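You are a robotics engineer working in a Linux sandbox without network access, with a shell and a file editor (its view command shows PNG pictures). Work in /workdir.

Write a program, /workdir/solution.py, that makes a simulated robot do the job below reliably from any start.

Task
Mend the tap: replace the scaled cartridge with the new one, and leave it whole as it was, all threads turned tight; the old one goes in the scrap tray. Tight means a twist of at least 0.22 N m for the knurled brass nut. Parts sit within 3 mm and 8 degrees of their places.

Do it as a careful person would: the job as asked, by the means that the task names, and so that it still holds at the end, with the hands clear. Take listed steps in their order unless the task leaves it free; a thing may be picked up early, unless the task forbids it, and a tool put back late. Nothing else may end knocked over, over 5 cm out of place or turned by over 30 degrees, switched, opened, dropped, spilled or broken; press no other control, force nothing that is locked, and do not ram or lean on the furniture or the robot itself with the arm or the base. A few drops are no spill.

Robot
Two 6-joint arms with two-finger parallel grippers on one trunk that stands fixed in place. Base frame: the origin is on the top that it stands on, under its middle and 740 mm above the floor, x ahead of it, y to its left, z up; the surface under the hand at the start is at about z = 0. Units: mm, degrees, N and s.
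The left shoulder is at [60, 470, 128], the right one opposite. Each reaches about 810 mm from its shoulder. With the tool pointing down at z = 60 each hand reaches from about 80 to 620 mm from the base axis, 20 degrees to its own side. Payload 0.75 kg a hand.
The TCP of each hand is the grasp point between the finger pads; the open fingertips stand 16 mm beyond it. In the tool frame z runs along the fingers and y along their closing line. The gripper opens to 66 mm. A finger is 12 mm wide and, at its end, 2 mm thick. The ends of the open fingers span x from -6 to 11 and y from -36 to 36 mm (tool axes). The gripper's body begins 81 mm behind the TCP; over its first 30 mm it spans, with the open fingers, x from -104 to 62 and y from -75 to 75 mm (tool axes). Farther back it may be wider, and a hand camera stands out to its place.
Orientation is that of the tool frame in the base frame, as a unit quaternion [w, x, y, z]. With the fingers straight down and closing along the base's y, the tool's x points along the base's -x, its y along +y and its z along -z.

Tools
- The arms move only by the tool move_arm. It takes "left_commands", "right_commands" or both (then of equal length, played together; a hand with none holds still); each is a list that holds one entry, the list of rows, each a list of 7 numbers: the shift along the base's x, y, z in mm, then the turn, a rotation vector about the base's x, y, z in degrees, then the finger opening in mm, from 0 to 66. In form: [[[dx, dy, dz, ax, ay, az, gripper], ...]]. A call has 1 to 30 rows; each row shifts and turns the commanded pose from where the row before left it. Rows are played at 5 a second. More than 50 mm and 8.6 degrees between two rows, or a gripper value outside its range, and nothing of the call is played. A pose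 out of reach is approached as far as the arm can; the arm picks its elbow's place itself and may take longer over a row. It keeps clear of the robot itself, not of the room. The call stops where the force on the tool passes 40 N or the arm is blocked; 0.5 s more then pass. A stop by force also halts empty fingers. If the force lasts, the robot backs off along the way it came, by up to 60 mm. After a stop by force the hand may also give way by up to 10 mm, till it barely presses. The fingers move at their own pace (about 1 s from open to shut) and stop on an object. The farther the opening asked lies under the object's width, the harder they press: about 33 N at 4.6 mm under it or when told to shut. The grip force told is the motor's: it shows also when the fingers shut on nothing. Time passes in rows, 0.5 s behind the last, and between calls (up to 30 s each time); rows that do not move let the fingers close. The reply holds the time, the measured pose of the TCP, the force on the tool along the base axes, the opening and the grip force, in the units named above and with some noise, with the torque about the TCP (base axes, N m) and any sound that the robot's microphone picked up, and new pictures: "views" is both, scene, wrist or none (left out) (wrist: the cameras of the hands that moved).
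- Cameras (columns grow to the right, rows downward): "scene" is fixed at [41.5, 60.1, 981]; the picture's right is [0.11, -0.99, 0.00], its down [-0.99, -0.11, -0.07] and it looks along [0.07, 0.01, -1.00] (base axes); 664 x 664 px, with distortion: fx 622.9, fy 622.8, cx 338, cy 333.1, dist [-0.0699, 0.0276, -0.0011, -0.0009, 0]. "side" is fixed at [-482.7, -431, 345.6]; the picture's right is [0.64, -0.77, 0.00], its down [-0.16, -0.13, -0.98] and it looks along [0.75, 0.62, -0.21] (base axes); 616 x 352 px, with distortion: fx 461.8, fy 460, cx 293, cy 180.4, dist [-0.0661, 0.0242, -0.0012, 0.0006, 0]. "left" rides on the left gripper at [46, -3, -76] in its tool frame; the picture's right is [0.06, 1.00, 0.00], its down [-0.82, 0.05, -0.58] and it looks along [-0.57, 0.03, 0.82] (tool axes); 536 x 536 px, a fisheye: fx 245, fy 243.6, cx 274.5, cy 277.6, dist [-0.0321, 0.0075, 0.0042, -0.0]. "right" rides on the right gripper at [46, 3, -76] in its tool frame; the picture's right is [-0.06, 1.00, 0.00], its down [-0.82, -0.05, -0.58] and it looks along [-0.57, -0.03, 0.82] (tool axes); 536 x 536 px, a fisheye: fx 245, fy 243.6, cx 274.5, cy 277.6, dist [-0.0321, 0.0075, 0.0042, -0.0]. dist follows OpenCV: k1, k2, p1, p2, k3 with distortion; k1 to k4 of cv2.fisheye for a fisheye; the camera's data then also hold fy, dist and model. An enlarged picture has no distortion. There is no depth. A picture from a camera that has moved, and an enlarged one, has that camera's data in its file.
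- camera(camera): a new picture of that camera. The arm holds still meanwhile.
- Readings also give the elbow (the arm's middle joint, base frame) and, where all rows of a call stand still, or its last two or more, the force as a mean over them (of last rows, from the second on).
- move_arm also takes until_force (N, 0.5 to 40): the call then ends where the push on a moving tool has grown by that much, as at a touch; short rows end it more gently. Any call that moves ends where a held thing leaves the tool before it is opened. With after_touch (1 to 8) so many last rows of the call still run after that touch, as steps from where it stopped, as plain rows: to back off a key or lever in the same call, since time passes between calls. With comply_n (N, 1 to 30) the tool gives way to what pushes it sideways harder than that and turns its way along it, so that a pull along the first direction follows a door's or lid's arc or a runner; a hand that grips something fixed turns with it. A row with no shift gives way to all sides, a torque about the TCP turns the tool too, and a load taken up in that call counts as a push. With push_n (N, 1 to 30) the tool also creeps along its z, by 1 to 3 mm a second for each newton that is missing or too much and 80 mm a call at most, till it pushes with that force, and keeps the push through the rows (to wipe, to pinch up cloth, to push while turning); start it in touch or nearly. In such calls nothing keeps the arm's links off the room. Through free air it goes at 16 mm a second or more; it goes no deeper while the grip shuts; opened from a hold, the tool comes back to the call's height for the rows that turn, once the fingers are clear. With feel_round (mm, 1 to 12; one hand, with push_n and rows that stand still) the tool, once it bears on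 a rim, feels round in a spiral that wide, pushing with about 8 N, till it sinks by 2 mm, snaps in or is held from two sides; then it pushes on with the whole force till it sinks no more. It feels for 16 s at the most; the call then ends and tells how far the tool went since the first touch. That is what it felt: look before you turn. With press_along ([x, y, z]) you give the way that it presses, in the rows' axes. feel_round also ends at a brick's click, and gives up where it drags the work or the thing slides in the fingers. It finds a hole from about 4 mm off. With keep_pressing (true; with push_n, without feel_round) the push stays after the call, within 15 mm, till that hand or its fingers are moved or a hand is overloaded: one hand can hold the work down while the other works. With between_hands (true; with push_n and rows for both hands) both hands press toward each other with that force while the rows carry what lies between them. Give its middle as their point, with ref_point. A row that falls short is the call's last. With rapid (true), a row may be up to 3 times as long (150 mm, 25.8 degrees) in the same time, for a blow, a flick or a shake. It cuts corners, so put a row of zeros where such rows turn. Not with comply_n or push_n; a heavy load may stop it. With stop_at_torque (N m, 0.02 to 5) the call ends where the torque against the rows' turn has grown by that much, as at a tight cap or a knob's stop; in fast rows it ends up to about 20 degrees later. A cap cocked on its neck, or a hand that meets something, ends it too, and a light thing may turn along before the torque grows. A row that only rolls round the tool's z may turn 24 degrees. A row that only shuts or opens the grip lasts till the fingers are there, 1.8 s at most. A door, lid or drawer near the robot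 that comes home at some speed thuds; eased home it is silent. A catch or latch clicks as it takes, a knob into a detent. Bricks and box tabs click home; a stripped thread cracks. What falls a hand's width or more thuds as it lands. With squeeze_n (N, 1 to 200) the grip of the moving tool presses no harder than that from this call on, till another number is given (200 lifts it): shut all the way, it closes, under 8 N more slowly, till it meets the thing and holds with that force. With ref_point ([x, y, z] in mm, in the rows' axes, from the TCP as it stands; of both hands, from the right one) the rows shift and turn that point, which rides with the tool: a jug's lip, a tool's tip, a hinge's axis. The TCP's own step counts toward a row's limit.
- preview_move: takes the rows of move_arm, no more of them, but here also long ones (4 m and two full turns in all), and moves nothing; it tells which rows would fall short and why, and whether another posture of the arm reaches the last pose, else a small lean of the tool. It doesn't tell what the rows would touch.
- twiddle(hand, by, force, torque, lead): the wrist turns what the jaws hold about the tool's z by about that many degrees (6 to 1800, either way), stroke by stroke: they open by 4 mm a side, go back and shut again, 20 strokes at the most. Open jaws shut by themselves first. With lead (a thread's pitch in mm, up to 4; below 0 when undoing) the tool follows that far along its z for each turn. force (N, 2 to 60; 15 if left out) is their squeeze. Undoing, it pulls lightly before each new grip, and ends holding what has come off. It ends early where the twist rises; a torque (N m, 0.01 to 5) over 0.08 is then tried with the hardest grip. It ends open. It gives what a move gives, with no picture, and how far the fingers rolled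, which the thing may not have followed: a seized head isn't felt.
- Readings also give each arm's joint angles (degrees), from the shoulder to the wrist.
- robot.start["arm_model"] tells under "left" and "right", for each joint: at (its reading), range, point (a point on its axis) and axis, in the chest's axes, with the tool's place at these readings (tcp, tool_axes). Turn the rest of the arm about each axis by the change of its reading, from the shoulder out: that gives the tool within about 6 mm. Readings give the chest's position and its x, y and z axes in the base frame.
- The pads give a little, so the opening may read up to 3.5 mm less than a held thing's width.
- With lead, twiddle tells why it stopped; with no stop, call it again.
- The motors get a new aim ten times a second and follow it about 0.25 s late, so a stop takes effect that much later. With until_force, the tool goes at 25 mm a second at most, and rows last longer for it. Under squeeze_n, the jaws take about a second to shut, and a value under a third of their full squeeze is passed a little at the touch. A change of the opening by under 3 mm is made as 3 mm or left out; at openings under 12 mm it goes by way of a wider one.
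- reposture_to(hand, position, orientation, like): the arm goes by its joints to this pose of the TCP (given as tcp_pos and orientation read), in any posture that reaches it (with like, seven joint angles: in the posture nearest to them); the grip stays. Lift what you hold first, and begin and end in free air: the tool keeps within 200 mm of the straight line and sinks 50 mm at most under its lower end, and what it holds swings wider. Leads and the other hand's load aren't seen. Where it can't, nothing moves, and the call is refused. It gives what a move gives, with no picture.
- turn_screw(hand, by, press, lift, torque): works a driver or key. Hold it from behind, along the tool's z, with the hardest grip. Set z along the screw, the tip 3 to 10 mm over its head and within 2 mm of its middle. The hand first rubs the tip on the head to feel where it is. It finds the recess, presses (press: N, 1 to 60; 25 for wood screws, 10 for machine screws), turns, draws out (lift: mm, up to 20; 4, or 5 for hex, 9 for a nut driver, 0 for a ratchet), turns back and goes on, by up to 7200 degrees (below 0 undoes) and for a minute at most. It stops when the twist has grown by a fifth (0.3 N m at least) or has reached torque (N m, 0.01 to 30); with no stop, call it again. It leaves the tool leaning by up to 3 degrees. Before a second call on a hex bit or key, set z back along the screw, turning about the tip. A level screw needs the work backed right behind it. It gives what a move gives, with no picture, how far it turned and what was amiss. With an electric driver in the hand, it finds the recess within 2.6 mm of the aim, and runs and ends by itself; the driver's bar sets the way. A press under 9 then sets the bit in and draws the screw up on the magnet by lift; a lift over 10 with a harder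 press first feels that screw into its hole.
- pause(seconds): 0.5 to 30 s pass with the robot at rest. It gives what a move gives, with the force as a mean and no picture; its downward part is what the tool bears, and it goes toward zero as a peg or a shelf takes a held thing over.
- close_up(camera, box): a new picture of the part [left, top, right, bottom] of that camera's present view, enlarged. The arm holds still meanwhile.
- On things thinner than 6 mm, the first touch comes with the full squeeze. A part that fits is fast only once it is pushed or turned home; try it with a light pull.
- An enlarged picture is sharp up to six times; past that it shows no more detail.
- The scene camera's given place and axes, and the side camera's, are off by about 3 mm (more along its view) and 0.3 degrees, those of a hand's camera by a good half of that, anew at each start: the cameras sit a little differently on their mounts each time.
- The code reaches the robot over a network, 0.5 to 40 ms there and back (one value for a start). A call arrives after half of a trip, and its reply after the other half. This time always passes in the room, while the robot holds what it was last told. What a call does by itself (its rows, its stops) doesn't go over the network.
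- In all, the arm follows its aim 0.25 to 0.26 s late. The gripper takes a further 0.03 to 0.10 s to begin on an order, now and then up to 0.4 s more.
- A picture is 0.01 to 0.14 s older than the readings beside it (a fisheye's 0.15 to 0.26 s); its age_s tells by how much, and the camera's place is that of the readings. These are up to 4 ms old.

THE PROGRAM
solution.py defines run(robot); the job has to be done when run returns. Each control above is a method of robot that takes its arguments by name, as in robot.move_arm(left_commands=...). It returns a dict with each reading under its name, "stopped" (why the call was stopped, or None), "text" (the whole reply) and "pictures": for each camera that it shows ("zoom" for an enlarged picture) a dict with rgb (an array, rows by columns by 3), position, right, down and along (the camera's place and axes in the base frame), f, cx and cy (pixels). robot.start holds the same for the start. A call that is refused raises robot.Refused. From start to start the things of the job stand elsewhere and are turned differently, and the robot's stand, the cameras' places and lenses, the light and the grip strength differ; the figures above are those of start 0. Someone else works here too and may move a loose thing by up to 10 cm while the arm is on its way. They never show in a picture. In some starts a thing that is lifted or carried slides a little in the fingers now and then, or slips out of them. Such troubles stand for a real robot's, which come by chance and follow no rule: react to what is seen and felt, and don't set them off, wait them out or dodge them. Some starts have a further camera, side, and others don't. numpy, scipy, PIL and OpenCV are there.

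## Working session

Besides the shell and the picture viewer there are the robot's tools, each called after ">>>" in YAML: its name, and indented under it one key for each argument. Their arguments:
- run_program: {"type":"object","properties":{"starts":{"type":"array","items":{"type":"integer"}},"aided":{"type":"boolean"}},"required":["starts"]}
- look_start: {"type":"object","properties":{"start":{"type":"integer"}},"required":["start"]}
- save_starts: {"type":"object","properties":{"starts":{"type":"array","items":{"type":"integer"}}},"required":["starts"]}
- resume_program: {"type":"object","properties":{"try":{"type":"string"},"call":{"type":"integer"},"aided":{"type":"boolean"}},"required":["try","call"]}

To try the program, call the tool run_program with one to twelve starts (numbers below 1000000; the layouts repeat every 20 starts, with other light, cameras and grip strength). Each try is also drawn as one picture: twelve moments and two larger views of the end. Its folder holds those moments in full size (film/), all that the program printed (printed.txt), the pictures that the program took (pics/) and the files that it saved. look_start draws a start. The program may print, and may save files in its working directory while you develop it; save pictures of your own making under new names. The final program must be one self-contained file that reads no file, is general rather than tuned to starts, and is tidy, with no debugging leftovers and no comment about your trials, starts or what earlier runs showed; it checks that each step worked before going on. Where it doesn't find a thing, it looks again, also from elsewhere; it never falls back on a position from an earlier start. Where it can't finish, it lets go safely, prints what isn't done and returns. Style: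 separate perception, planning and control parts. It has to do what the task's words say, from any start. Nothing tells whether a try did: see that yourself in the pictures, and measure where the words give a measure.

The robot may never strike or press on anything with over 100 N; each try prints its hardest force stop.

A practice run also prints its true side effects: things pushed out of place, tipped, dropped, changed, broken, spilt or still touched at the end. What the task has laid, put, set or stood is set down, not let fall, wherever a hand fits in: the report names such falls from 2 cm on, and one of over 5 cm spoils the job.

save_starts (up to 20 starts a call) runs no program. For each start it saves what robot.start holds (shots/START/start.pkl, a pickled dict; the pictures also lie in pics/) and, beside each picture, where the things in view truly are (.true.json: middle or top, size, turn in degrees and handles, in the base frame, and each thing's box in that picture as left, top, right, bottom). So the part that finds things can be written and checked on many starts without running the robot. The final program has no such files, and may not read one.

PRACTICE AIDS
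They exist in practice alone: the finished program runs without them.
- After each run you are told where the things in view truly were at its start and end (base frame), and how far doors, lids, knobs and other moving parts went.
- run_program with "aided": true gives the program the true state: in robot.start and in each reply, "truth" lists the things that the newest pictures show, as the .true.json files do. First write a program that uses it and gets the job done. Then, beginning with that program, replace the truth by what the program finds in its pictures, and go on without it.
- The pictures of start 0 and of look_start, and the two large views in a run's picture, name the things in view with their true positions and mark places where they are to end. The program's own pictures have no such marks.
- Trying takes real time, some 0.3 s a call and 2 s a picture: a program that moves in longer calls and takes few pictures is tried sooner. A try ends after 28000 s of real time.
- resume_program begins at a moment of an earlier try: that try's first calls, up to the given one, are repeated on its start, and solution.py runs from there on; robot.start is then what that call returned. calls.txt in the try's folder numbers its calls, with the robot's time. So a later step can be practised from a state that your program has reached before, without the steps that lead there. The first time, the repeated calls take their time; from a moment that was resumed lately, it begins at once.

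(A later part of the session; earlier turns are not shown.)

View /workdir/view/b.png

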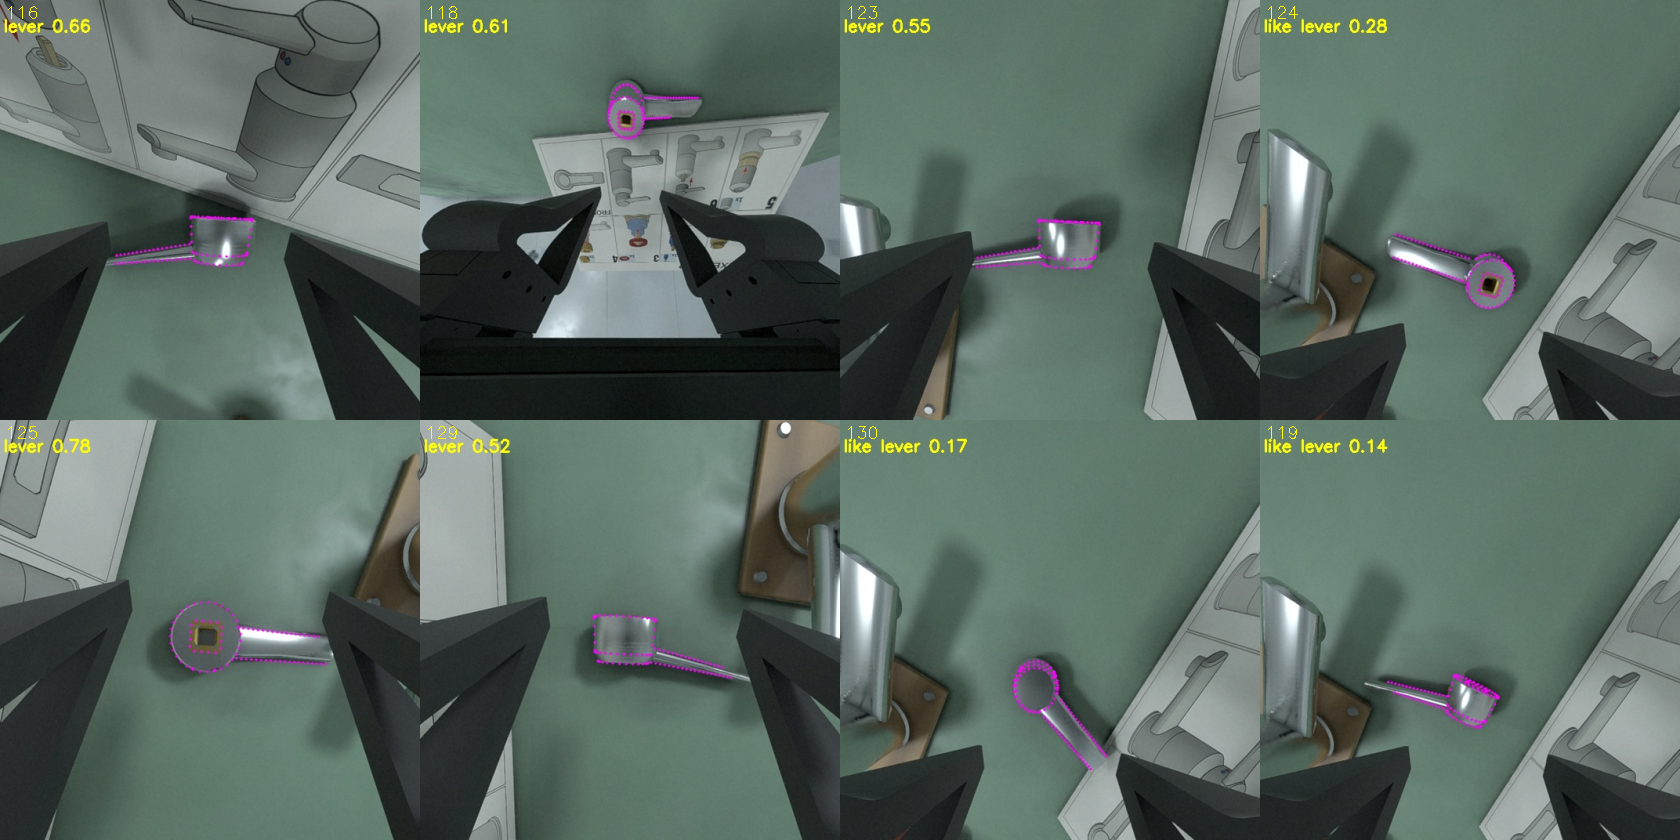

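```bash
cd /workdir; wc -l src/*.py; cat src/a_head.py src/c2_things.py
```

```text
   132 src/a_head.py
   219 src/c1_shapes.py
   138 src/c2_things.py
   227 src/d1_view.py
    28 src/d2_lug.py
    97 src/d3_fallen.py
   110 src/e1_arm.py
   261 src/e2_bench.py
    77 src/e3_leaning.py
   200 src/f1_hand.py
    51 src/f2_crew.py
   254 src/g1_scout.py
   395 src/g2_job.py
  2189 total
"""Mend the tap.

The lever, the dome cover, the nut and the ring are taken off and stood on the table, the scaled
cartridge is set into the scrap tray, the new one is put in with its lug in the slot, and the
other parts go back in reverse order.

Lengths are in mm and angles in degrees. A pose is a 4 x 4 matrix.
"""
from contextlib import suppress
from dataclasses import dataclass, field
from functools import cached_property, partial
from itertools import chain, islice, product
from operator import itemgetter

import cv2
import numpy as np
from scipy.optimize import least_squares
from scipy.spatial.transform import Rotation


class Mishap(Exception):
    """A step did not work out; it may be tried again."""


class GiveUp(Exception):
    """The job cannot be finished."""


# ======================================================================================
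# Geometry
# ======================================================================================

DOWN = np.diag([-1.0, 1.0, -1.0, 1.0])  # the tool with its fingers straight down, at yaw 0
STILL = np.zeros(6)  # neither a shift nor a turn
SCORE = itemgetter(0)  # by which options, each a tuple that begins with its score, are ranked


def pose(position=(0, 0, 0), turn=(0, 0, 0)):
    """The pose with this position and this rotation vector."""
    matrix = np.eye(4)
    matrix[:3, :3] = cv2.Rodrigues(np.radians(np.asarray(turn, float)))[0]
    matrix[:3, 3] = position
    return matrix


def upright(x=0.0, y=0.0, z=0.0, yaw=0.0):
    return pose((x, y, z), (0, 0, yaw))


def unit(vectors):
    return vectors / (np.linalg.norm(vectors, axis=-1, keepdims=True) + 1e-12)


def inverse(matrix):
    return np.linalg.inv(matrix)


def carry(matrix, points):
    """Points given in the frame `matrix`, in the frame that it is given in."""
    return np.asarray(points, float) @ matrix[:3, :3].T + matrix[:3, 3]


def turn_of(matrix):
    return Rotation.from_matrix(matrix[:3, :3]).as_rotvec(degrees=True)


def six(matrix):
    """Position and rotation vector in one array."""
    return np.r_[matrix[:3, 3], turn_of(matrix)]


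def from_six(values):
    return pose(values[:3], values[3:])


def step_between(start, end):
    """The shift and the turn, both in base axes, that lead from one pose to the other."""
    return np.r_[end[:3, 3] - start[:3, 3], turn_of(end[:3, :3] @ start[:3, :3].T)]


def stepped(start, step):
    end = pose(turn=step[3:]) @ start
    end[:3, 3] = start[:3, 3] + step[:3]
    return end


def yaw_of(matrix):
    """The heading of a frame, upright or pointing down, taken from its y axis."""
    return np.degrees(np.arctan2(-matrix[0, 1], matrix[1, 1]))


def tilt_of(matrix):
    return np.degrees(np.arccos(np.clip(matrix[2, 2], -1, 1)))


def lean_of(tool):
    """How far a tool is from pointing straight down."""
    return tilt_of(tool @ DOWN)


def distance(one, other):
    """How far apart two poses are in plan."""
    return np.linalg.norm(one[:2, 3] - other[:2, 3])


def levelled(matrix):
    return upright(*matrix[:3, 3], yaw_of(matrix))


def wrap(angle, period=360.0):
    return (angle + period / 2) % period - period / 2


def circle(count):
    """Unit vectors evenly spread round the z axis."""
    angle = np.linspace(0, 2 * np.pi, count, endpoint=False)
    return np.c_[np.cos(angle), np.sin(angle), np.zeros(count)]


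def spread(*deviations):
    """The covariance of independent errors of these sizes."""
    return np.diag(np.square(np.array(deviations, float)))


def frame(position, axes):
    """The pose whose x, y and z axes are the rows of `axes`, made exactly square."""
    left, _, right = np.linalg.svd(np.array(axes, float).T)
    matrix = pose(position)
    matrix[:3, :3] = left @ right
    return matrix


TRUNK = Thing("trunk", [Block(60, radius=50), Block(105, radius=35)] + [
    Block(high, radius=17, near=0.38 * (low - 95), far=170)
    for low, high in ((105, 140), (140, 180), (180, 230), (230, 800))])
TRUNK_PLACE = upright(yaw=90)

LEAFLET = Thing(
    "leaflet", [Block(min(2 * (depth + 20), 265), half_width=210, near=depth, far=195)
                for depth in range(0, 140, 20)],
    extent=260, yaws=range(-150, -29, 3),
    patches=[Patch(15, "white", 0.5, box(205, 0, 20)), Patch(70, "white", 0.5, box(205, 25, 45)),
             Patch(0, "white", -0.6, box(205, -30, -5)),
             Patch(40, "white", -0.4, without(box(245, 5, 35), box(215, 0, 40)))])

TRAY = Thing(
    "scrap tray", [Block(4, half_width=75, near=-55, far=55),
                   Block(30, radius=4, half_width=71, near=-51, far=51, hollow=True)],
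    extent=110, yaws=range(0, 180, 4),
    patches=[Patch(28, "red", 1, box(74, -54, 54)),
             Patch(25, "red", -1, without(box(88, -68, 68), box(77, -57, 57)))])

TAP = Thing(
    "tap", [Block(12, half_width=45, near=-60, far=60), Block(80, radius=29),
            Block(80, radius=17, far=110)],
    extent=120, yaws=range(-180, 180, 6),
    patches=[Patch(8, "wood beige", 0.75, without(box(44, -59, 59), annulus(0, 30), box(17, 0, 60))),
             Patch(8, "wood beige", -0.6, without(box(58, -73, 73), box(47, -62, 62))),
             Patch(68, "grey", 0.25, box(9, 65, 115))])

BOARD = Shape(rectangle(45, 60, 7.6, WARM, count=30, drop=7.2),
              [lathe([8, 58, 58.1, 80], [27, 27, 21, 21]), bar(17, 0, 125, 38, 0.2, 16)])

HUB = turned([0, 22, 27.7], [19.5, 18, 16])
LEVER = Part(
    "lever", [Block(28, radius=20), Block(37, radius=11, far=74)], extent=86,
    yaws=range(-180, 180, 8),
    patches=[Patch(28, "grey", 0.6, annulus(0, 15)), Patch(32, "grey", 0.4, box(7, 20, 78)),
             Patch(28, "grey", -1, without(box(30, -30, 75), annulus(0, 21), box(15, 0, 80)))],
    shape=Shape([Rim(16, 27.7), Rim(20, 1, count=30)] + [line for s in (-1, 1) for line in (
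                    Line((s * 9.95, 22, 26.2), (s * 8.65, 45, 27.5), (s, 0, 0)),
                    Line((s * 8.65, 47, 27.5), (s * 9.25, 78, 31.2), (s, 0, 0)))],
                [*HUB.solids, bar(8, 12, 84, 21, 0.12, 2)]),
    contour=Shape([*HUB.edges, *rectangle(8.5, 8.5, 0, ANY, count=4, share=0.7),
                   Rod((0, 20, 22.7), (0, 82, 34), (9.8, 4.8), (9, 2.6), count=20),
                   Line((-7, 84, 34), (7, 84, 34), (0, 1, 0), count=4)],
                  [*HUB.solids, bar(8, 12, 84, 19, 0.18, 2.5)]),
    seat=117, proud=2, entry=17, grip=18, width=36.6, grip_yaws=(90, -90), holds={6: 38, 12: 37})

DOME = Part(
    "dome cover", [Block(58, radius=27)], extent=42,
    patches=[Patch(53, "grey", 1, annulus(15, 25)), Patch(48, "grey", -1, annulus(31, 41))],
    shape=Shape([Rim(27.2, 47.9), Rim(17.6, 58), Rim(13.5, 58, hole=True),
                 Rim(27.1, 0.3, count=40), wall(27.1, 5, 45)],
                [lathe([0, 47.9, 58], [27, 27, 17.6], [24, 24, 13.5])]),
    contour=turned([0, 48, 58], [27, 27, 17.6], [25, 25, 13.5]),
    seat=58, proud=3, entry=46, grip=42, width=51.8, holds={22: 53, 38: 53})

NUT = Part(
    "nut", [Block(32, radius=24)], extent=42,
    patches=[Patch(32, "brass wood beige", 1, annulus(14, 22)),
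             Patch(32, "brass wood beige", -0.3, annulus(0, 10)),
             Patch(30, "brass wood beige", -0.8, annulus(27, 37))],
    shape=Shape([Rim(22.1, 32), Rim(23.9, 29.8), Rim(13, 32, hole=True), Rim(23.8, 1.5, count=40),
                 wall(23.8, 4, 27, count=6)],
                [lathe([0, 29.8, 32], [23.8, 23.8, 22], [19, 19, 13])]),
    contour=turned([0, 29.8, 32], [23.8, 23.8, 22], [21, 21, 13]),
    seat=72, proud=4, entry=26, grip=27, width=45.4, holds={15: 46})

RING = Part(
    "ring", [Block(8, radius=17.5)], extent=36,
    patches=[Patch(7, "red", 1, annulus(13, 17)), Patch(7, "red", -0.5, annulus(0, 10)),
             Patch(7, "red", -0.5, annulus(21, 28))],
    shape=Shape([Rim(17.6, 8, RED, drop=8), Rim(12.8, 8, RED, drop=8, hole=True)],
                [lathe([0, 8], [17.6, 17.6], [12.8, 12.8])]),
    contour=turned([0, 8], [17.6, 17.6], [12.8, 12.8]),
    seat=90, entry=18, grip=20, width=33.7, holds={5: 34})

CARTRIDGE_SOLIDS = [lathe([0, 42, 42.1, 60], [17.5, 17.5, 12, 10.6]), bar(4.2, -4.2, 4.2, 70, 0, 14.5)]
LUG = Shape([Line((-2.8, y, 40), (2.8, y, 40), (0, -1, 0), count=5) for y in (-18.7, -19.6)],
            CARTRIDGE_SOLIDS)


def cartridge(name, colours, cue):
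    flats = (-4.57, 4.57)
    stem = [Line((x, y, 62), (x, y, 82), (x, y, 0), count=8) for x in flats for y in flats]
    for half, z in ((4.57, 60), (4.57, 84.3), (3.4, 86)):
        stem += rectangle(half, half, z, ANY, count=5, share=0.7)
    return Part(
        name, [Block(60, radius=18), Block(86, radius=7)], extent=42,
        patches=[Patch(42, colours, 0.4, annulus(9, 17)), Patch(14, colours, 0.4, annulus(9, 17)),
                 Patch(60, colours, 0.2, annulus(7, 12)), Patch(30, colours, -0.7, annulus(24, 36))],
        shape=Shape([Rim(17.65, 42), Rim(17.65, 0.3, count=40), wall(17.65, 8, 38, cue),
                     Rim(12.1, 42, count=30), Rim(10.7, 60, count=30), *stem], CARTRIDGE_SOLIDS),
        contour=turned([0, 42, 42.1, 60, 60.1, 86], [17.6, 17.6, 12, 11.2, 5.3, 5.3]),
        seat=48, entry=32, grip=81, width=8, grip_yaws=(0, 90, 180, -90),
        holds={18: 35, 32: 35, 53: 23})


OLD_CARTRIDGE = cartridge("scaled cartridge", "beige wood grey", ANY)
NEW_CARTRIDGE = cartridge("new cartridge", "blue", BLUE)
CARTRIDGES = (OLD_CARTRIDGE, NEW_CARTRIDGE)
COVERS = (LEVER, DOME, NUT, RING)  # what lies over the cartridge, from the outside in


def tap_shape(fitted):
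    """The edges of the tap and its board while these parts are on it."""
    screws = [Rim(3.5, 11.2, centre=(x, y), count=10) for x in (-33, 33) for y in (-48, 48)]
    crown = [Rim(27.2, 105.9) if DOME in fitted else Rim(27, 58)]
    if LEVER in fitted:
        crown.append(Rim(16, 144.8))
    return Shape([*BOARD.edges, *screws, Rim(29, 11.7), *crown], BOARD.solids)


OPEN, SHUT = 66.0, 0.0

# The outline of the open fingers as a hand's camera sees it, in the tool frame.
FINGERS = Shape([line for s in (-1, 1) for line in (
    Line((9.1, s * 35.46, 14), (11.94, s * 41.47, 0), (1, 0, 1), DARK, count=16),
    Line((-2.5, s * 33, 15.4), (5, s * 33, 16.2), (0, -s, 0), DARK),
    Line((-1.7, s * 33, 13), (-6.1, s * 33, -12), (0, -s, 0), DARK, count=16))])


def finger_wedges(opening):
    """For each finger: three edges that enclose it in the picture, and a point between them."""
    edges = np.array([[(13.5, 8, 0), (10, 0, 16)], [(9, -0.7, 17), (-4, -0.7, 17)],
                      [(-4, -0.7, 13), (-7, -0.7, -12)]])
    return [((edges + [0, opening / 2, 0]) * [1, s, 1], np.array([3, s * (opening / 2 + 4), 5]))
            for s in (-1, 1)]


def gripper_underside(opening):
    """Points of the gripper, in the tool frame, that have to stay over whatever is below."""
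    fingers = [(x, s * (opening / 2 + y), 16 - rise) for rise in (0, 25, 50) for s in (-1, 1)
               for x in (-5 - 0.25 * rise, 9 + 0.2 * rise) for y in (0, 3 + 0.45 * rise)]
    body = [(x, y, -74) for x in np.linspace(-104, 64, 10) for y in np.linspace(-75, 75, 9)
            if abs(x) < 50 or abs(y) < 40]
    return np.vstack([fingers, body, *(circle(8) * 40 - [0, 0, back] for back in (130, 180))])
```

```bash
cd /workdir; cat src/e1_arm.py src/e2_bench.py
```

```text
# ======================================================================================
# Planning: the arms
# ======================================================================================

def read_tool(reply, side):
    tool = pose(reply[f"{side}_tcp_pos"])
    tool[:3, :3] = Rotation.from_quat(np.roll(reply[f"{side}_orientation"], -1)).as_matrix()
    return tool


class Arm:
    """The kinematics of one arm, and what has been learnt about the errors of its readings."""

    def __init__(self, start, side):
        model = start["arm_model"][side]
        chest = np.array(start["chest position"])
        self.moving = [i for i, (low, high) in enumerate(model["range"]) if high > low]
        self.rest, self.ranges, self.points, axes = (np.array(model[key], float)[self.moving]
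                                                     for key in ("at", "range", "point", "axis"))
        self.points += chest
        self.axes = unit(axes)
        self.tool = frame(np.array(model["tcp"]) + chest, model["tool_axes"])
        self.shoulder, elbow, wrist = self.points[[1, 2, 4]]
        self.span = np.linalg.norm(elbow - self.shoulder) + np.linalg.norm(wrist - elbow)
        self.hand_length = np.linalg.norm(self.tool[:3, 3] - wrist)
        self.offsets = np.zeros(6)  # true joint angles less their readings
        self.given_mount = inverse(read_tool(start, side)) @ View(start["pictures"][side]).pose
        self.mount = self.finger_mount = self.given_mount  # the camera in the tool frame
        self.sightings = []  # joint readings, the tap in the camera's frame, and its weights

    def forward(self, joints, with_jacobian=False):
        chain, axes, points = np.eye(4), [], []
        for axis, point, angle in zip(self.axes, self.points, joints - self.rest):
            axes.append(chain[:3, :3] @ axis)
            points.append(carry(chain, point))
            link = pose(turn=axis * angle)
            link[:3, 3] = point - link[:3, :3] @ point
            chain = chain @ link
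        tool = chain @ self.tool
        if not with_jacobian:
            return tool
        return tool, np.c_[np.radians(np.cross(axes, tool[:3, 3] - np.array(points))), axes].T

    def solve(self, target, joints):
        """The joint angles nearest to `joints` that bring the tool to `target`."""
        joints = np.array(joints, float)
        for _ in range(25):
            tool, jacobian = self.forward(joints, with_jacobian=True)
            change = np.linalg.solve(jacobian.T @ jacobian + 1e-4 * np.eye(6),
                                     jacobian.T @ step_between(tool, target))
            largest = np.abs(change).max()
            joints += change * 15 / max(largest, 15)
            if largest < 1e-3:
                break
        return joints

    def bearing(self, xy):
        away = np.asarray(xy, float)[..., :2] - self.shoulder[:2]
        return np.degrees(np.arctan2(away[..., 1], away[..., 0]))

    def twist(self, xy, yaw):
        """How far the wrist is rolled from the middle of its range at this place and yaw."""
        return wrap(yaw - self.bearing(xy))

    def ceiling(self, xy):
        """The greatest height that the downward tool reaches in comfort over these places."""
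        radius = np.linalg.norm(np.asarray(xy, float)[..., :2] - self.shoulder[:2], axis=-1)
        rise = np.sqrt(np.maximum((self.span - 18) ** 2 - radius ** 2, 0))
        height = self.shoulder[2] + rise - self.hand_length
        return np.where((radius > 190) & (rise > 0), np.minimum(height, 340), -np.inf)

    def reaches(self, poses):
        """Whether the tool can go through these poses, of which the first is a downward one."""
        place, joints = poses[0][:3, 3], self.rest
        yaws = self.bearing(place) + np.linspace(0, self.twist(place, yaw_of(poses[0])), 3)
        for target in [upright(*place, yaw) @ DOWN for yaw in yaws] + poses[1:]:
            joints = self.solve(target, joints)
            leeway = np.min((self.ranges - joints[:, None]) * [-1, 1])
            miss = np.abs(step_between(self.forward(joints), target)).max()
            stretch = np.linalg.norm(carry(target, [0, 0, -self.hand_length]) - self.shoulder)
            if miss > 1 or leeway < 8 or abs(joints[4]) < 15 or stretch > self.span - 8:
                return False
        return True

    def calibrate(self, view, seen, tap, deviations):
        """Add a sighting of the tap, and fit the joints' offsets and the camera's mount to all.

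        `tap` is where the tap is thought to be, to within `deviations` of x, y and yaw. The
        place that fits best is returned.
        """
        joints = view.joints
        error = np.linalg.inv(seen.information + 1e-6 * np.eye(6)) + spread(*[0.3] * 3, *[0.1] * 3)
        weights = np.linalg.inv(np.linalg.cholesky(error))
        self.sightings.append((joints, inverse(seen.pose) @ view.pose, weights))
        scale = np.r_[[2.5] * 6, 0.5, 0.4, 0.5, 0.2, 0.2, 0.2, deviations]

        def unpack(values):
            offsets, mount, (x, y, yaw) = np.split(values * scale, [6, 12])
            return offsets, self.finger_mount @ from_six(mount), tap @ upright(x, y, 0, yaw)

        def misses(values):
            offsets, mount, place = unpack(values)
            return np.concatenate([values] + [
                weight @ six(into_tap @ inverse(self.forward(read + offsets) @ mount) @ place)
                for read, into_tap, weight in self.sightings])

        self.offsets, self.mount, place = unpack(least_squares(misses, np.zeros(15)).x)
        return place


# ======================================================================================
# Planning: the bench
# ======================================================================================

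MARGINS = (22, 14, 8, 3)  # room to keep at the sides: the first of these that can be had
HEADROOM = 16
UNFIT = -1000  # the merit of a pose that has no room
NECK_TOP, STEM_TOP, TRAY_FLOOR = 80, 134, 4
TAP_CEILING, TABLE_CEILING = 190, 150  # a hand works at a place if it can rise so high there


def hull(part, held):
    """Points round a part, in the frame of the tool that holds it at the pose `held`."""
    points = [circle(8) * block.radius + [0, y, z] for block in part.blocks
              for y in np.arange(block.near, block.far + 1, 18) for z in (0, block.top)]
    return carry(held, np.vstack([*points, np.zeros(3)]))


def firmly_held(part, held):
    """Whether a part lies near enough to the middle of the fingers, and in line with them."""
    x, _, z = carry(held, [0, 0, part.grip])
    return abs(x) < 7 and abs(z) < 8 and tilt_of(DOWN @ held) < 10


class Bench:
    """Where the things are, and where there is room between them."""

    def __init__(self):
        self.places = {TRUNK: TRUNK_PLACE}
        self.fitted = set()  # the parts that are on the tap
        self.lost = {}  # parts that are not known to stand ready, and where they were last
        self.scene = None

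    def seat(self, part, rise=0.0):
        return self.places[TAP] @ upright(z=part.seat + rise)

    def fit(self, part):
        self.fitted.add(part)
        self.places[part] = self.seat(part)

    def take(self, part):
        self.fitted.discard(part)
        self.places.pop(part, None)

    def lose(self, part, last):
        self.take(part)
        self.lost[part] = last.copy()

    def move_tap(self, place):
        change = place @ inverse(self.places[TAP])
        for thing in self.fitted | {TAP}:
            self.places[thing] = change @ self.places[thing]

    def on_tap(self, but=None):
        """The shapes of the parts on the tap, with their poses."""
        return [(part.shape, self.places[part]) for part in self.fitted - {but}]

    def hiders(self, part):
        """What may hide a part that is on the tap or over it."""
        return [(BOARD, self.places[TAP]), *self.on_tap(but=part)]

    def at_tap(self, place, within=25):
        return distance(place, self.places[TAP]) < within

    def in_tray(self, place):
        x, y, _ = carry(inverse(self.places[TRAY]), place[:3, 3])
        return abs(x) < 68 and abs(y) < 48

    def hover(self, part, yaw):
        """The pose from which a hand looks down on a part."""
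        place = self.places[part]
        top = max(place[2, 3] + part.height, STEM_TOP if part in self.fitted else 0)
        return upright(*place[:2, 3], top + 34, yaw) @ DOWN

    def heights(self, xy, margin, ignore=()):
        """How high things stand within `margin` of these points."""
        heights = np.zeros(xy.shape[:-1])
        for thing, place in self.places.items():
            if thing not in ignore:
                x, y = np.moveaxis((xy - place[:2, 3]) @ levelled(place)[:2, :2], -1, 0)
                for block in thing.blocks:
                    top = place[2, 3] + block.top
                    heights = np.maximum(heights, top * (block.distance(x, y) < margin))
        return heights

    def floor(self, xy, yaw, points, margin, ignore=()):
        """The lowest height of the TCP at which these points of the tool are over everything."""
        heading = np.exp(1j * np.radians(yaw))[..., None] * (-points[:, 0] + 1j * points[:, 1])
        plan = np.asarray(xy)[..., None, :2] + np.stack([heading.real, heading.imag], axis=-1)
        return (self.heights(plan, margin, ignore) + points[:, 2]).max(axis=-1)

    def room(self, xy, z, yaws, ignore, points=gripper_underside(OPEN)):
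        """For each yaw, the widest of the margins that these points of a tool have here."""
        yaws = np.asarray(yaws, float)
        return np.max([margin * (self.floor(xy, yaws, points, margin, ignore) <= z)
                       for margin in MARGINS], axis=0)

    def clearance(self, tool, points):
        """The widest of the margins that these points of a tool have in any pose of it."""
        points = carry(tool, points)
        return next((margin for margin in MARGINS
                     if np.all(points[:, 2] > self.heights(points[:, :2], margin) + 3)), 0)

    def admits(self, part, placed):
        """Whether a part can lie so: on the tap over its seat, or else clear of other things."""
        if self.at_tap(placed, within=45) and carry(placed, part.middle)[2] > 60:
            return carry(placed, part.middle)[2] > part.seat + part.middle[2] - 3
        body = carry(placed, part.body)
        return np.mean(self.heights(body[:, :2], -3) > body[:, 2] + 4) < 0.15

    def merit(self, arm, xy, z, yaws, ignore, twist=0.0):
        """How good each yaw is for work at this place: room first, then a wrist near `twist`."""
        twists, room = arm.twist(xy, np.asarray(yaws, float)), self.room(xy, z, yaws, ignore)
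        merit = np.where(room, 10 * room, UNFIT) - 0.3 * np.abs(twists - twist)
        return np.where(np.abs(twists) < 155, merit, -np.inf)

    def best_yaw(self, arm, xy, z, ignore=(), twist=0.0, load=None):
        """The best yaw for work at this place; `load` are points under a part in the fingers."""
        yaws = np.arange(-180, 180, 10.0)
        merit = self.merit(arm, xy, z, yaws, ignore, twist)
        if load is not None:
            merit += 10 * self.room(xy, load[:, 2].max(), yaws, ignore, load)
        return yaws[merit.argmax()]

    def merit_at_tap(self, arm, part, yaws, twist=0.0):
        return self.merit(arm, self.places[TAP][:2, 3], part.seat + part.grip, yaws,
                          {TAP, part} | self.fitted, twist)

    def grip_yaw(self, arm, part, for_tap):
        """The best yaw for taking a part, and for bringing it to the tap if that is to follow.

        None means that the part has to be moved first.
        """
        place = self.places[part]
        turns = np.array(part.grip_yaws or range(-180, 180, 10), float)
        yaws = yaw_of(place) + turns
        if part in self.fitted:
            return yaws[self.merit_at_tap(arm, part, yaws).argmax()]
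        merit = self.merit(arm, place[:2, 3], part.grip, yaws, {part})
        if for_tap and part.grip_yaws:
            merit += self.merit_at_tap(arm, part, yaw_of(self.places[TAP]) + turns)
        return yaws[merit.argmax()] if merit.max() > UNFIT / 2 else None

    def lookouts(self, arm):
        """Poses from which a hand's camera surveys its side of the bench."""
        side = np.sign(arm.shoulder[1])
        for x, y, yaw in ((170, 170, -60), (270, 90, -90), (110, 130, -120), (230, 260, 20)):
            xy = (x, side * y)
            yield upright(*xy, min(arm.ceiling(xy), 270), side * yaw) @ DOWN

    def tap_lookouts(self, arm):
        """Poses from which a hand's camera sees the tap: from before it, then from over it."""
        tap = self.places[TAP][:2, 3]
        toward = unit(arm.shoulder[:2] - tap)
        views = [(130, 250, 0), (190, 190, 0)]
        if arm.ceiling(tap) >= TAP_CEILING:
            views += [(10, 196, 70), (10, 196, -70)]
        for away, z, twist in views:
            xy = tap + min(away, np.linalg.norm(arm.shoulder[:2] - tap) - 230) * toward
            z = min(z, arm.ceiling(xy))
            yield upright(*xy, z, self.best_yaw(arm, xy, z, self.fitted, twist=twist)) @ DOWN

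    def peepholes(self, arm, point):
        """Two poses, well apart, from which a hand's camera sees what lies at this point."""
        options, yaws = [], np.arange(-180, 180, 30.0)
        for xy in level_grid(point, 120, 40, 0).reshape(-1, 3)[:, :2]:
            z = min(arm.ceiling(xy), max(point[2] + 110, 160))
            if z > point[2] + 80:
                for yaw, merit in zip(yaws, self.merit(arm, xy, z - HEADROOM, yaws, ())):
                    tool = upright(*xy, z, yaw) @ DOWN
                    x, y, _ = carry(inverse(tool), point)
                    if -45 < x < 110 and abs(y) < 130 and merit > 0:
                        options.append((merit - np.hypot(x, y), tool))
        tools = [tool for _, tool in sorted(options, key=SCORE, reverse=True)]
        return tools[:1] + [tool for tool in tools
                            if distance(tool @ arm.mount, tools[0] @ arm.mount) > 70][:1]

    def stroke(self, arm):
        """The yaws, in rising order, between which the wrist is to turn the nut."""
        middle = arm.bearing(self.places[TAP][:2, 3])
        options = [(middle + shift - half, middle + shift + half)
                   for half in (90, 60, 40) for shift in range(-60, 61, 15)]
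        return max(options, key=lambda ends: 0.6 * (ends[1] - ends[0])
                   + self.merit_at_tap(arm, NUT, np.linspace(*ends, 13)).min())

    def free_spots(self, arms, part, near):
        """Places near `near`, the best first, where the part can stand and these arms take it.

        The middle of the bench, which both arms reach, is kept for handing things over.
        """
        spots = level_grid((200, 0), 420, 20, 0).reshape(-1, 3)[:, :2]
        for arm in arms:
            spots = spots[(spots[:, 0] > 30) & (arm.ceiling(spots) > TABLE_CEILING + 5)
                          & (np.linalg.norm(spots - arm.shoulder[:2], axis=1) > 250)]
        gap = np.max([gap * (self.heights(spots, gap + part.radius, {part}) == 0)
                      for gap in range(0, 65, 5)], axis=0)
        spots, gap = spots[gap >= 15], gap[gap >= 15]
        if not len(spots):
            raise GiveUp(f"there is no free place for the {part.name}")
        around = spots[:, None] + np.vstack([circle(12) * 20, circle(12) * 45])[:, :2]
        bare = self.scene.sample(self.scene.share("table"), np.insert(around, 2, 0, axis=-1))
        cost = np.linalg.norm(spots - near[:2], axis=1) - 4 * gap - 150 * bare.mean(axis=1)
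        if len(arms) == 1:
            cost += 400 * (spots[:, 1] * np.sign(arms[0].shoulder[1]) < 90)
        best = np.argsort(cost)[:120]
        room = self.room(spots[best, None], part.grip, range(0, 360, 45), {part})
        return spots[best[np.argsort(cost[best] - 6 * room.mean(axis=1) - 20 * room.max(axis=1))]]

    def swing(self, arm, tool, points):
        """The way into a leaning pose: from a downward one round to over it, then straight down."""
        z = max(tool[2, 3], 196 if self.at_tap(tool, within=60) else 125)
        xy, yaw = tool[:2, 3] - 120 * tool[:2, 2], yaw_of(tool)
        clear = self.floor(xy, np.array(yaw), points, MARGINS[1]) + HEADROOM
        start = upright(*xy, max(min(z, arm.ceiling(xy)), clear), yaw) @ DOWN
        step = step_between(start, upright(z=z - tool[2, 3]) @ tool)
        return [stepped(start, share * step) for share in np.linspace(0, 1, 4)] + [tool]

    def route(self, arm, start, goal, points, least=0.0):
        """Poses, a row apart, that take the downward tool from start to goal over everything.

        `points` are those of the tool and its load; the way across is at least `least` high.
        """
        ends = np.array([start[:2, 3], goal[:2, 3]])
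        first, last = (arm.bearing(end[:2, 3]) + arm.twist(end[:2, 3], yaw_of(end))
                       for end in (start, goal))
        vias = level_grid(ends.mean(axis=0), 240, 40, 0).reshape(-1, 3)[:, :2]
        vias = vias[np.isfinite(arm.ceiling(vias))]
        vias = vias[np.argsort(np.linalg.norm(vias[:, None] - ends, axis=2).sum(axis=1))][:70]
        corners = [(*ends.mean(axis=0), (first + last) / 2)]
        corners += [(*via, yaw) for via in vias for yaw in (first, last)]
        # As a last resort the trunk is left to the robot, which keeps clear of it by itself.
        for margin, ignore in [*product(MARGINS, [()]), (MARGINS[-1], [TRUNK])]:
            for corner in corners:
                plan = in_rows([(*ends[0], first), corner, (*ends[1], last)], (12, 12, 6))
                floor = self.floor(plan[:, :2], plan[:, 2], points, margin, ignore) + HEADROOM
                ceiling = arm.ceiling(plan[:, :2]) + 12
                if np.all(floor <= np.maximum(ceiling, min(start[2, 3], goal[2, 3]))):
                    z = arch(np.maximum(floor, least), start[2, 3], goal[2, 3])
                    z = np.minimum(z, np.maximum(ceiling, floor))
                    way = np.vstack([(*ends[0], first, start[2, 3]), np.c_[plan, z],
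                                     (*ends[1], last, goal[2, 3])])
                    return [upright(x, y, z, yaw) @ DOWN
                            for x, y, yaw, z in in_rows(way, (26, 26, 7.5, 22))[1:]]
        raise Mishap("there is no way to that place")


def in_rows(corners, limits):
    """Evenly spaced points along a line with corners, no step longer than the limits."""
    corners = np.array(corners, float)
    run = np.r_[0, np.cumsum(np.linalg.norm(np.diff(corners, axis=0) / limits, axis=1) + 1e-9)]
    marks = np.linspace(0, run[-1], int(run[-1]) + 2)
    return np.stack([np.interp(marks, run, column) for column in corners.T], axis=1)


def arch(floor, first, last):
    """The lowest heights over `floor`, from `first` to `last`, that rise once and sink once."""
    padded = np.r_[floor[0], floor, floor[-1]]
    floor = np.max([padded[:-2], floor, padded[2:], np.full_like(floor, min(first, last))], axis=0)
    return np.minimum(np.maximum.accumulate(floor), np.maximum.accumulate(floor[::-1])[::-1])
```

```bash
cd /workdir; cat src/e3_leaning.py src/f1_hand.py src/f2_crew.py
```

```text
# ======================================================================================
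# Planning: grips with a leaning hand, for parts that have fallen over or stand awkwardly
# ======================================================================================

MOST_LEAN = 52


def wide_opening(part):
    return min(max(part.holds.values()) + 22, OPEN)


def fits_between(part, held, width):
    """Whether fingers that close to this width meet nothing else of the part on their way."""
    x, y, z = carry(held, part.body).T
    return not np.any((np.abs(x - 2) < 10) & (z < 17) & (np.abs(y) > width / 2 + 2) | (z < -70))


def rests(part, held):
    """Poses of the tool in which its load rests on the origin, with their costs, the best first.

    Pressed onto the table, the load swings onto its foot if it is tilted by less than `tipping`,
    and else onto its side, from where it has to be taken once more.
    """
    tipping = min(np.degrees(np.arctan2(part.radius, inverse(held)[2, 3])), 60)
    gripper, options = gripper_underside(wide_opening(part)), []
    for lean in np.linspace(-MOST_LEAN, MOST_LEAN, 17):
        tool = pose(turn=(0, lean, 0)) @ DOWN
        load, own = carry(tool @ held, part.body)[:, 2], carry(tool, gripper)[:, 2]
        x, y, z = carry(tool @ held, part.middle)
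        floor, tilt = min(load.min(), own.min()), tilt_of(tool @ held)
        awkward = (max(load.min() + 4 - own.min(), 0)
                   + max(z - floor - np.hypot(part.radius, part.middle[2]), 0))
        cost = (np.interp(tilt / tipping, (0, 0.3, 0.8, 1), (0, 8, 50, 90)) + 2 * max(tilt - 100, 0)
                + (lean / 15) ** 2 + 0.3 * np.ptp(load) + 8 * awkward)
        options.append((cost, pose((-x, -y, -floor)) @ tool))
    return sorted(options, key=SCORE)


def ways_in(bench, arm, options, points):
    """The ways into those of these poses that are clear and in reach, the cheapest first."""
    for _, tool in sorted(options, key=SCORE):
        way = bench.swing(arm, tool, points)
        if all(bench.clearance(each, points) for each in way[:-1]) and arm.reaches(way):
            yield way


def grasps(bench, arm, part, placed):
    """Ways to take a part that lies at this pose, such that it can be stood up afterwards."""
    gripper, options = gripper_underside(wide_opening(part)), []
    for yaw, slant in product(range(0, 360, 15), range(-180, 180, 10)):
        turn = upright(yaw=yaw) @ pose(turn=(0, slant, 0)) @ DOWN
        lean, slope = lean_of(placed @ turn), abs((placed @ turn)[2, 1])
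        if lean > MOST_LEAN or slope > 0.3:
            continue
        for (z, width), short in product(part.holds.items(), (4, 9, 15)):
            held = upright(z=short) @ inverse(turn) @ upright(z=-z)
            tool = placed @ inverse(held)
            room = fits_between(part, held, width) and bench.clearance(tool, gripper)
            if room:
                cost = (lean / 14) ** 2 + 100 * slope + (short / 3) ** 2 + abs(z - part.middle[2]) / 2
                options.append((cost + rests(part, held)[0][0] - room, tool))
    return ways_in(bench, arm, options, gripper)


def landings(bench, arm, part, held, near):
    """Ways to set down a load that lies aslant in the fingers, at a free place."""
    gripper, options = gripper_underside(wide_opening(part)), []
    spots = bench.free_spots([arm], part, near)[:40:2]
    for cost, rest in rests(part, held)[:6]:
        for (rank, xy), yaw in product(enumerate(spots), range(0, 360, 20)):
            tool = upright(*xy, 0, yaw) @ rest
            room = bench.clearance(upright(z=4) @ tool, gripper)
            if room:
                options.append((cost + 0.5 * rank - room, tool))
    return ways_in(bench, arm, options, np.vstack([gripper, hull(part, held)]))


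# ======================================================================================
# Control
# ======================================================================================

# How far each joint hangs beyond its command, and how far it trails it either way by friction.
SAG = np.array([0, 0.8, 0.55, 0, 0.1, 0])
DEAD_BAND = np.array([0.24, 0.58, 0.37, 0.08, 0.04, 0.24])


def pushing(force):
    """The options of a move during which the hand pushes straight down."""
    return {"push_n": force, "press_along": [0, 0, -1]}


class Hand:
    """Moves one hand and takes its pictures. Poses are true ones, as far as they are known."""

    def __init__(self, robot, side):
        self.robot, self.side = robot, side
        self.arm = Arm(robot.start, side)
        self.lens = View(robot.start["pictures"][side])
        self.table_colour = None
        self.slack = np.zeros(6)  # by how much the command leads each joint
        self.width = OPEN  # the opening that is asked for
        self.load, self.held = None, None  # the part in the fingers and its pose in the tool frame
        self.snapped = False  # whether a part has been heard to snap home
        self.note(robot.start)

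    def note(self, reply):
        tool = read_tool(reply, self.side)
        angles = np.array(reply[f"{self.side}_joint angles"])[self.arm.moving]
        self.joints = self.arm.solve(tool, angles)
        self.pose = self.arm.forward(self.joints + self.arm.offsets)
        self.opening = reply[f"{self.side}_opening"]
        self.torque = reply[f"{self.side}_wrist_torque"] @ tool[:3, 2]
        self.reply = reply
        self.snapped |= "snap" in str(reply.get("heard"))

    def command(self, joints):
        """The commanded pose at which the arm has these joint angles."""
        return self.arm.forward(joints + self.slack - SAG)

    @property
    def roll_axis(self):
        return self.command(self.joints)[:3, 2]

    @property
    def load_pose(self):
        return self.pose @ self.held

    @property
    def underside(self):
        points = gripper_underside(self.opening)
        return np.vstack([points, hull(self.load, self.held)]) if self.load else points

    # Pictures

    def look(self, point=None, half=125):
        """A picture from this hand: the whole view, or the part of it round a point enlarged."""
        if point is None:
            picture = self.robot.camera(camera=self.side)["pictures"][self.side]
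        else:
            middle = self.lens.pixels(carry(inverse(self.pose @ self.arm.mount), point))
            corner = np.clip(middle - half, 0, self.lens.size - 2 * half - 1).astype(int)
            frame_box = [*corner.tolist(), *(corner + 2 * half).tolist()]
            picture = self.robot.close_up(camera=self.side, box=frame_box)["pictures"]["zoom"]
        view = View(picture)
        view.joints = self.arm.solve(view.pose @ inverse(self.arm.given_mount), self.joints)
        view.table_colour = self.table_colour
        self.joints = view.joints
        self.place(view)
        for edges, within in finger_wedges(self.opening):
            edges, within = (carry(inverse(self.arm.mount), points) for points in (edges, within))
            normals = np.cross(edges[:, 0], edges[:, 1])
            view.blind.append(normals * np.sign(normals @ within)[:, None])
        return view

    def measure_mount(self):
        """Find where the camera sits on the hand from where it sees the open fingers."""
        view = self.look(self.pose[:3, 3])
        view.pose, view.blind = self.arm.given_mount, []
        seen = match(view, FINGERS, np.eye(4), spread(2, 2, 3, 0.15, 0.15, 0.15))
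        if seen.support > 0.7:
            self.arm.mount = self.arm.finger_mount = inverse(seen.pose) @ view.pose

    def place(self, view):
        """Give the hand and its latest view the poses that the present calibration tells."""
        self.pose = self.arm.forward(view.joints + self.arm.offsets)
        view.pose = self.pose @ self.arm.mount

    # Moves by position

    def send(self, steps, **options):
        """Have one call play these steps of shift and turn; tell whether it was stopped."""
        before = self.joints
        rows = [[*map(float, step), self.width] for step in steps]
        self.note(self.robot.move_arm(**{f"{self.side}_commands": [rows]}, **options))
        moved = self.joints - before
        self.slack = np.where(np.abs(moved) > 0.2, np.sign(moved) * DEAD_BAND, self.slack)
        return bool(self.reply["stopped"])

    def play(self, steps, **options):
        """Play any number of steps, of any length."""
        rows = []
        for step in steps:
            pieces = int(max(np.linalg.norm(step[:3]) / 48, np.linalg.norm(step[3:]) / 8.4)) + 1
            rows += [step / pieces] * pieces
        for first in range(0, len(rows), 30):
            if self.send(rows[first:first + 30], **options):
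                raise Mishap(f"the {self.side} arm stopped: {self.reply['stopped']}")

    def can_follow(self, poses):
        """Ask the robot whether it can take the tool through these poses."""
        joints = [self.joints]
        for target in poses:
            joints.append(self.arm.solve(target, joints[-1] + self.arm.offsets) - self.arm.offsets)
        commands = [self.command(each) for each in joints]
        rows = [[*map(float, step), self.width] for step in map(step_between, commands, commands[1:])]
        reply = self.robot.preview_move(**{f"{self.side}_commands": [rows]})
        return "every row is in reach" in reply["text"]

    def follow(self, poses):
        """Go through these poses, leading each joint by the play that it has to take up."""
        arm, joints = self.arm, self.joints
        commands = [self.command(joints)]
        for target in poses:
            ahead = arm.solve(target, joints + arm.offsets) - arm.offsets
            self.slack = np.clip(self.slack + 4 * (ahead - joints), -DEAD_BAND, DEAD_BAND)
            commands.append(self.command(ahead))
            joints = ahead
        lead = joints + self.slack
        self.play([*map(step_between, commands, commands[1:]), STILL, STILL])
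        self.slack = np.clip(lead - self.joints, -DEAD_BAND, DEAD_BAND)

    def glide(self, target, pace=15.0):
        """Go straight to a pose near by, at most `pace` mm to a row."""
        start = self.pose
        step = step_between(start, target)
        rows = int(max(np.linalg.norm(step[:3]) / pace, np.linalg.norm(step[3:]) / 7)) + 1
        self.follow([stepped(start, step * (row + 1) / rows) for row in range(rows)])

    def rise(self, height, pace=15.0):
        self.glide(upright(z=height) @ self.pose, pace)

    def settle(self, target, within=1.0, lever=0.0, within_height=2.0, sink=np.inf):
        """Correct the pose until the point `lever` beyond the TCP is this near to its aim.

        With `sink` the hand comes down by so much at a time. That leaves the joints bearing
        downward, so that the hand does not swerve when it goes on by feel.
        """
        tip = upright(z=lever)
        for attempt in range(12):
            miss = step_between(self.pose @ tip, target @ tip)
            ease = 1 + 0.05 * attempt
            turned = np.linalg.norm(miss[3:]) > 0.7 * ease
            if (not turned and np.linalg.norm(miss[:2]) < within * ease
                    and abs(miss[2]) < within_height * ease):
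                return
            miss[3:] *= turned
            miss[2] = max(miss[2], -sink)
            self.glide(stepped(self.pose @ tip, 0.92 * miss) @ inverse(tip))
        if np.abs(step_between(self.pose, target)).max() > 5:
            raise Mishap(f"the {self.side} hand does not get to its aim")

    def set_fingers(self, width):
        self.width = float(min(width, OPEN))
        self.play([STILL] * 2)

    # Moves by feel

    def press(self, force, rows=5):
        """Creep down, by 2 mm a second for each newton short of this force."""
        self.play([STILL] * rows, **pushing(force))

    def touch_down(self):
        """Lower the hand gently until it comes no farther."""
        for count in range(12):
            height = self.pose[2, 3]
            self.press(3, rows=8)
            if count and height - self.pose[2, 3] < 3:
                return
        raise Mishap("nothing is felt under the hand")

    def stir(self, radius=3.5, swing=0.0):
        """Push lightly while going round in a spiral, and swinging about the fingers' axis."""
        row = np.arange(30)
        reach = np.minimum(radius * row / 20, radius) * (row < 29)
        path = np.zeros((30, 6))
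        path[:, 0], path[:, 1] = reach * np.cos(row * np.pi / 4), reach * np.sin(row * np.pi / 4)
        path[:, 3:] = np.outer(swing * row / 29 * np.sin(row * 2 * np.pi / 14.5), self.roll_axis)
        self.play(np.diff(path, axis=0), **pushing(2))

    def roll(self, angle, pace=22.0, **options):
        """Turn clockwise, as seen from the wrist, about the fingers' axis; tell how far it went."""
        before = self.joints[5]
        rows = int(abs(angle) / pace) + 1
        self.send([np.r_[0, 0, 0, self.roll_axis * angle / rows]] * rows, **options)
        return abs(self.joints[5] - before)


class Crew:
    """The two hands, of which only one is out over the bench at a time."""

    def __init__(self, robot, bench):
        self.bench = bench
        self.hands = [Hand(robot, side) for side in ("left", "right")]
        self.busy = None

    @staticmethod
    def home(hand):
        return upright(*hand.arm.shoulder[:2] + [210, 0], 320) @ DOWN

    def use(self, hand):
        """Make room for this hand by sending the other one home."""
        if self.busy not in (None, hand):
            self.travel(self.busy, self.home(self.busy), least=200)
        self.busy = hand

    def travel(self, hand, goal, least=0.0):
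        self.use(hand)
        if lean_of(hand.pose) > 12:
            start, *_, over, _ = self.bench.swing(hand.arm, hand.pose, hand.underside)
            hand.glide(over, pace=10)
            hand.glide(start)
        hand.follow(self.bench.route(hand.arm, hand.pose, goal, hand.underside, least))

    def swing_in(self, hand, ways):
        """Bring a hand over the end of the first way that the robot can go; give that end."""
        for way in islice(ways, 0, 24, 2):
            self.travel(hand, way[0], least=125)
            if hand.can_follow(way[1:]):
                hand.glide(way[-2])
                return way[-1]
        return None

    def nearest(self, place):
        """The hand that has the most height to spare at a place; the left one if both have."""
        return max(self.hands, key=lambda hand: hand.arm.ceiling(place[:2, 3])
                   + 20 * (hand.side == "left"))

    def able(self, *places):
        """The hands that can work at all these places, the one that is out already first."""
        def reaches(hand, place):
            need = TAP_CEILING if self.bench.at_tap(place) else TABLE_CEILING
            ceiling = hand.arm.ceiling(place[:2, 3])
            return ceiling >= need or (hand is self.nearest(place) and ceiling >= need - 70)

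        hands = [hand for hand in self.hands if all(reaches(hand, place) for place in places)]
        return sorted(hands, key=lambda hand: hand is not self.busy)
```

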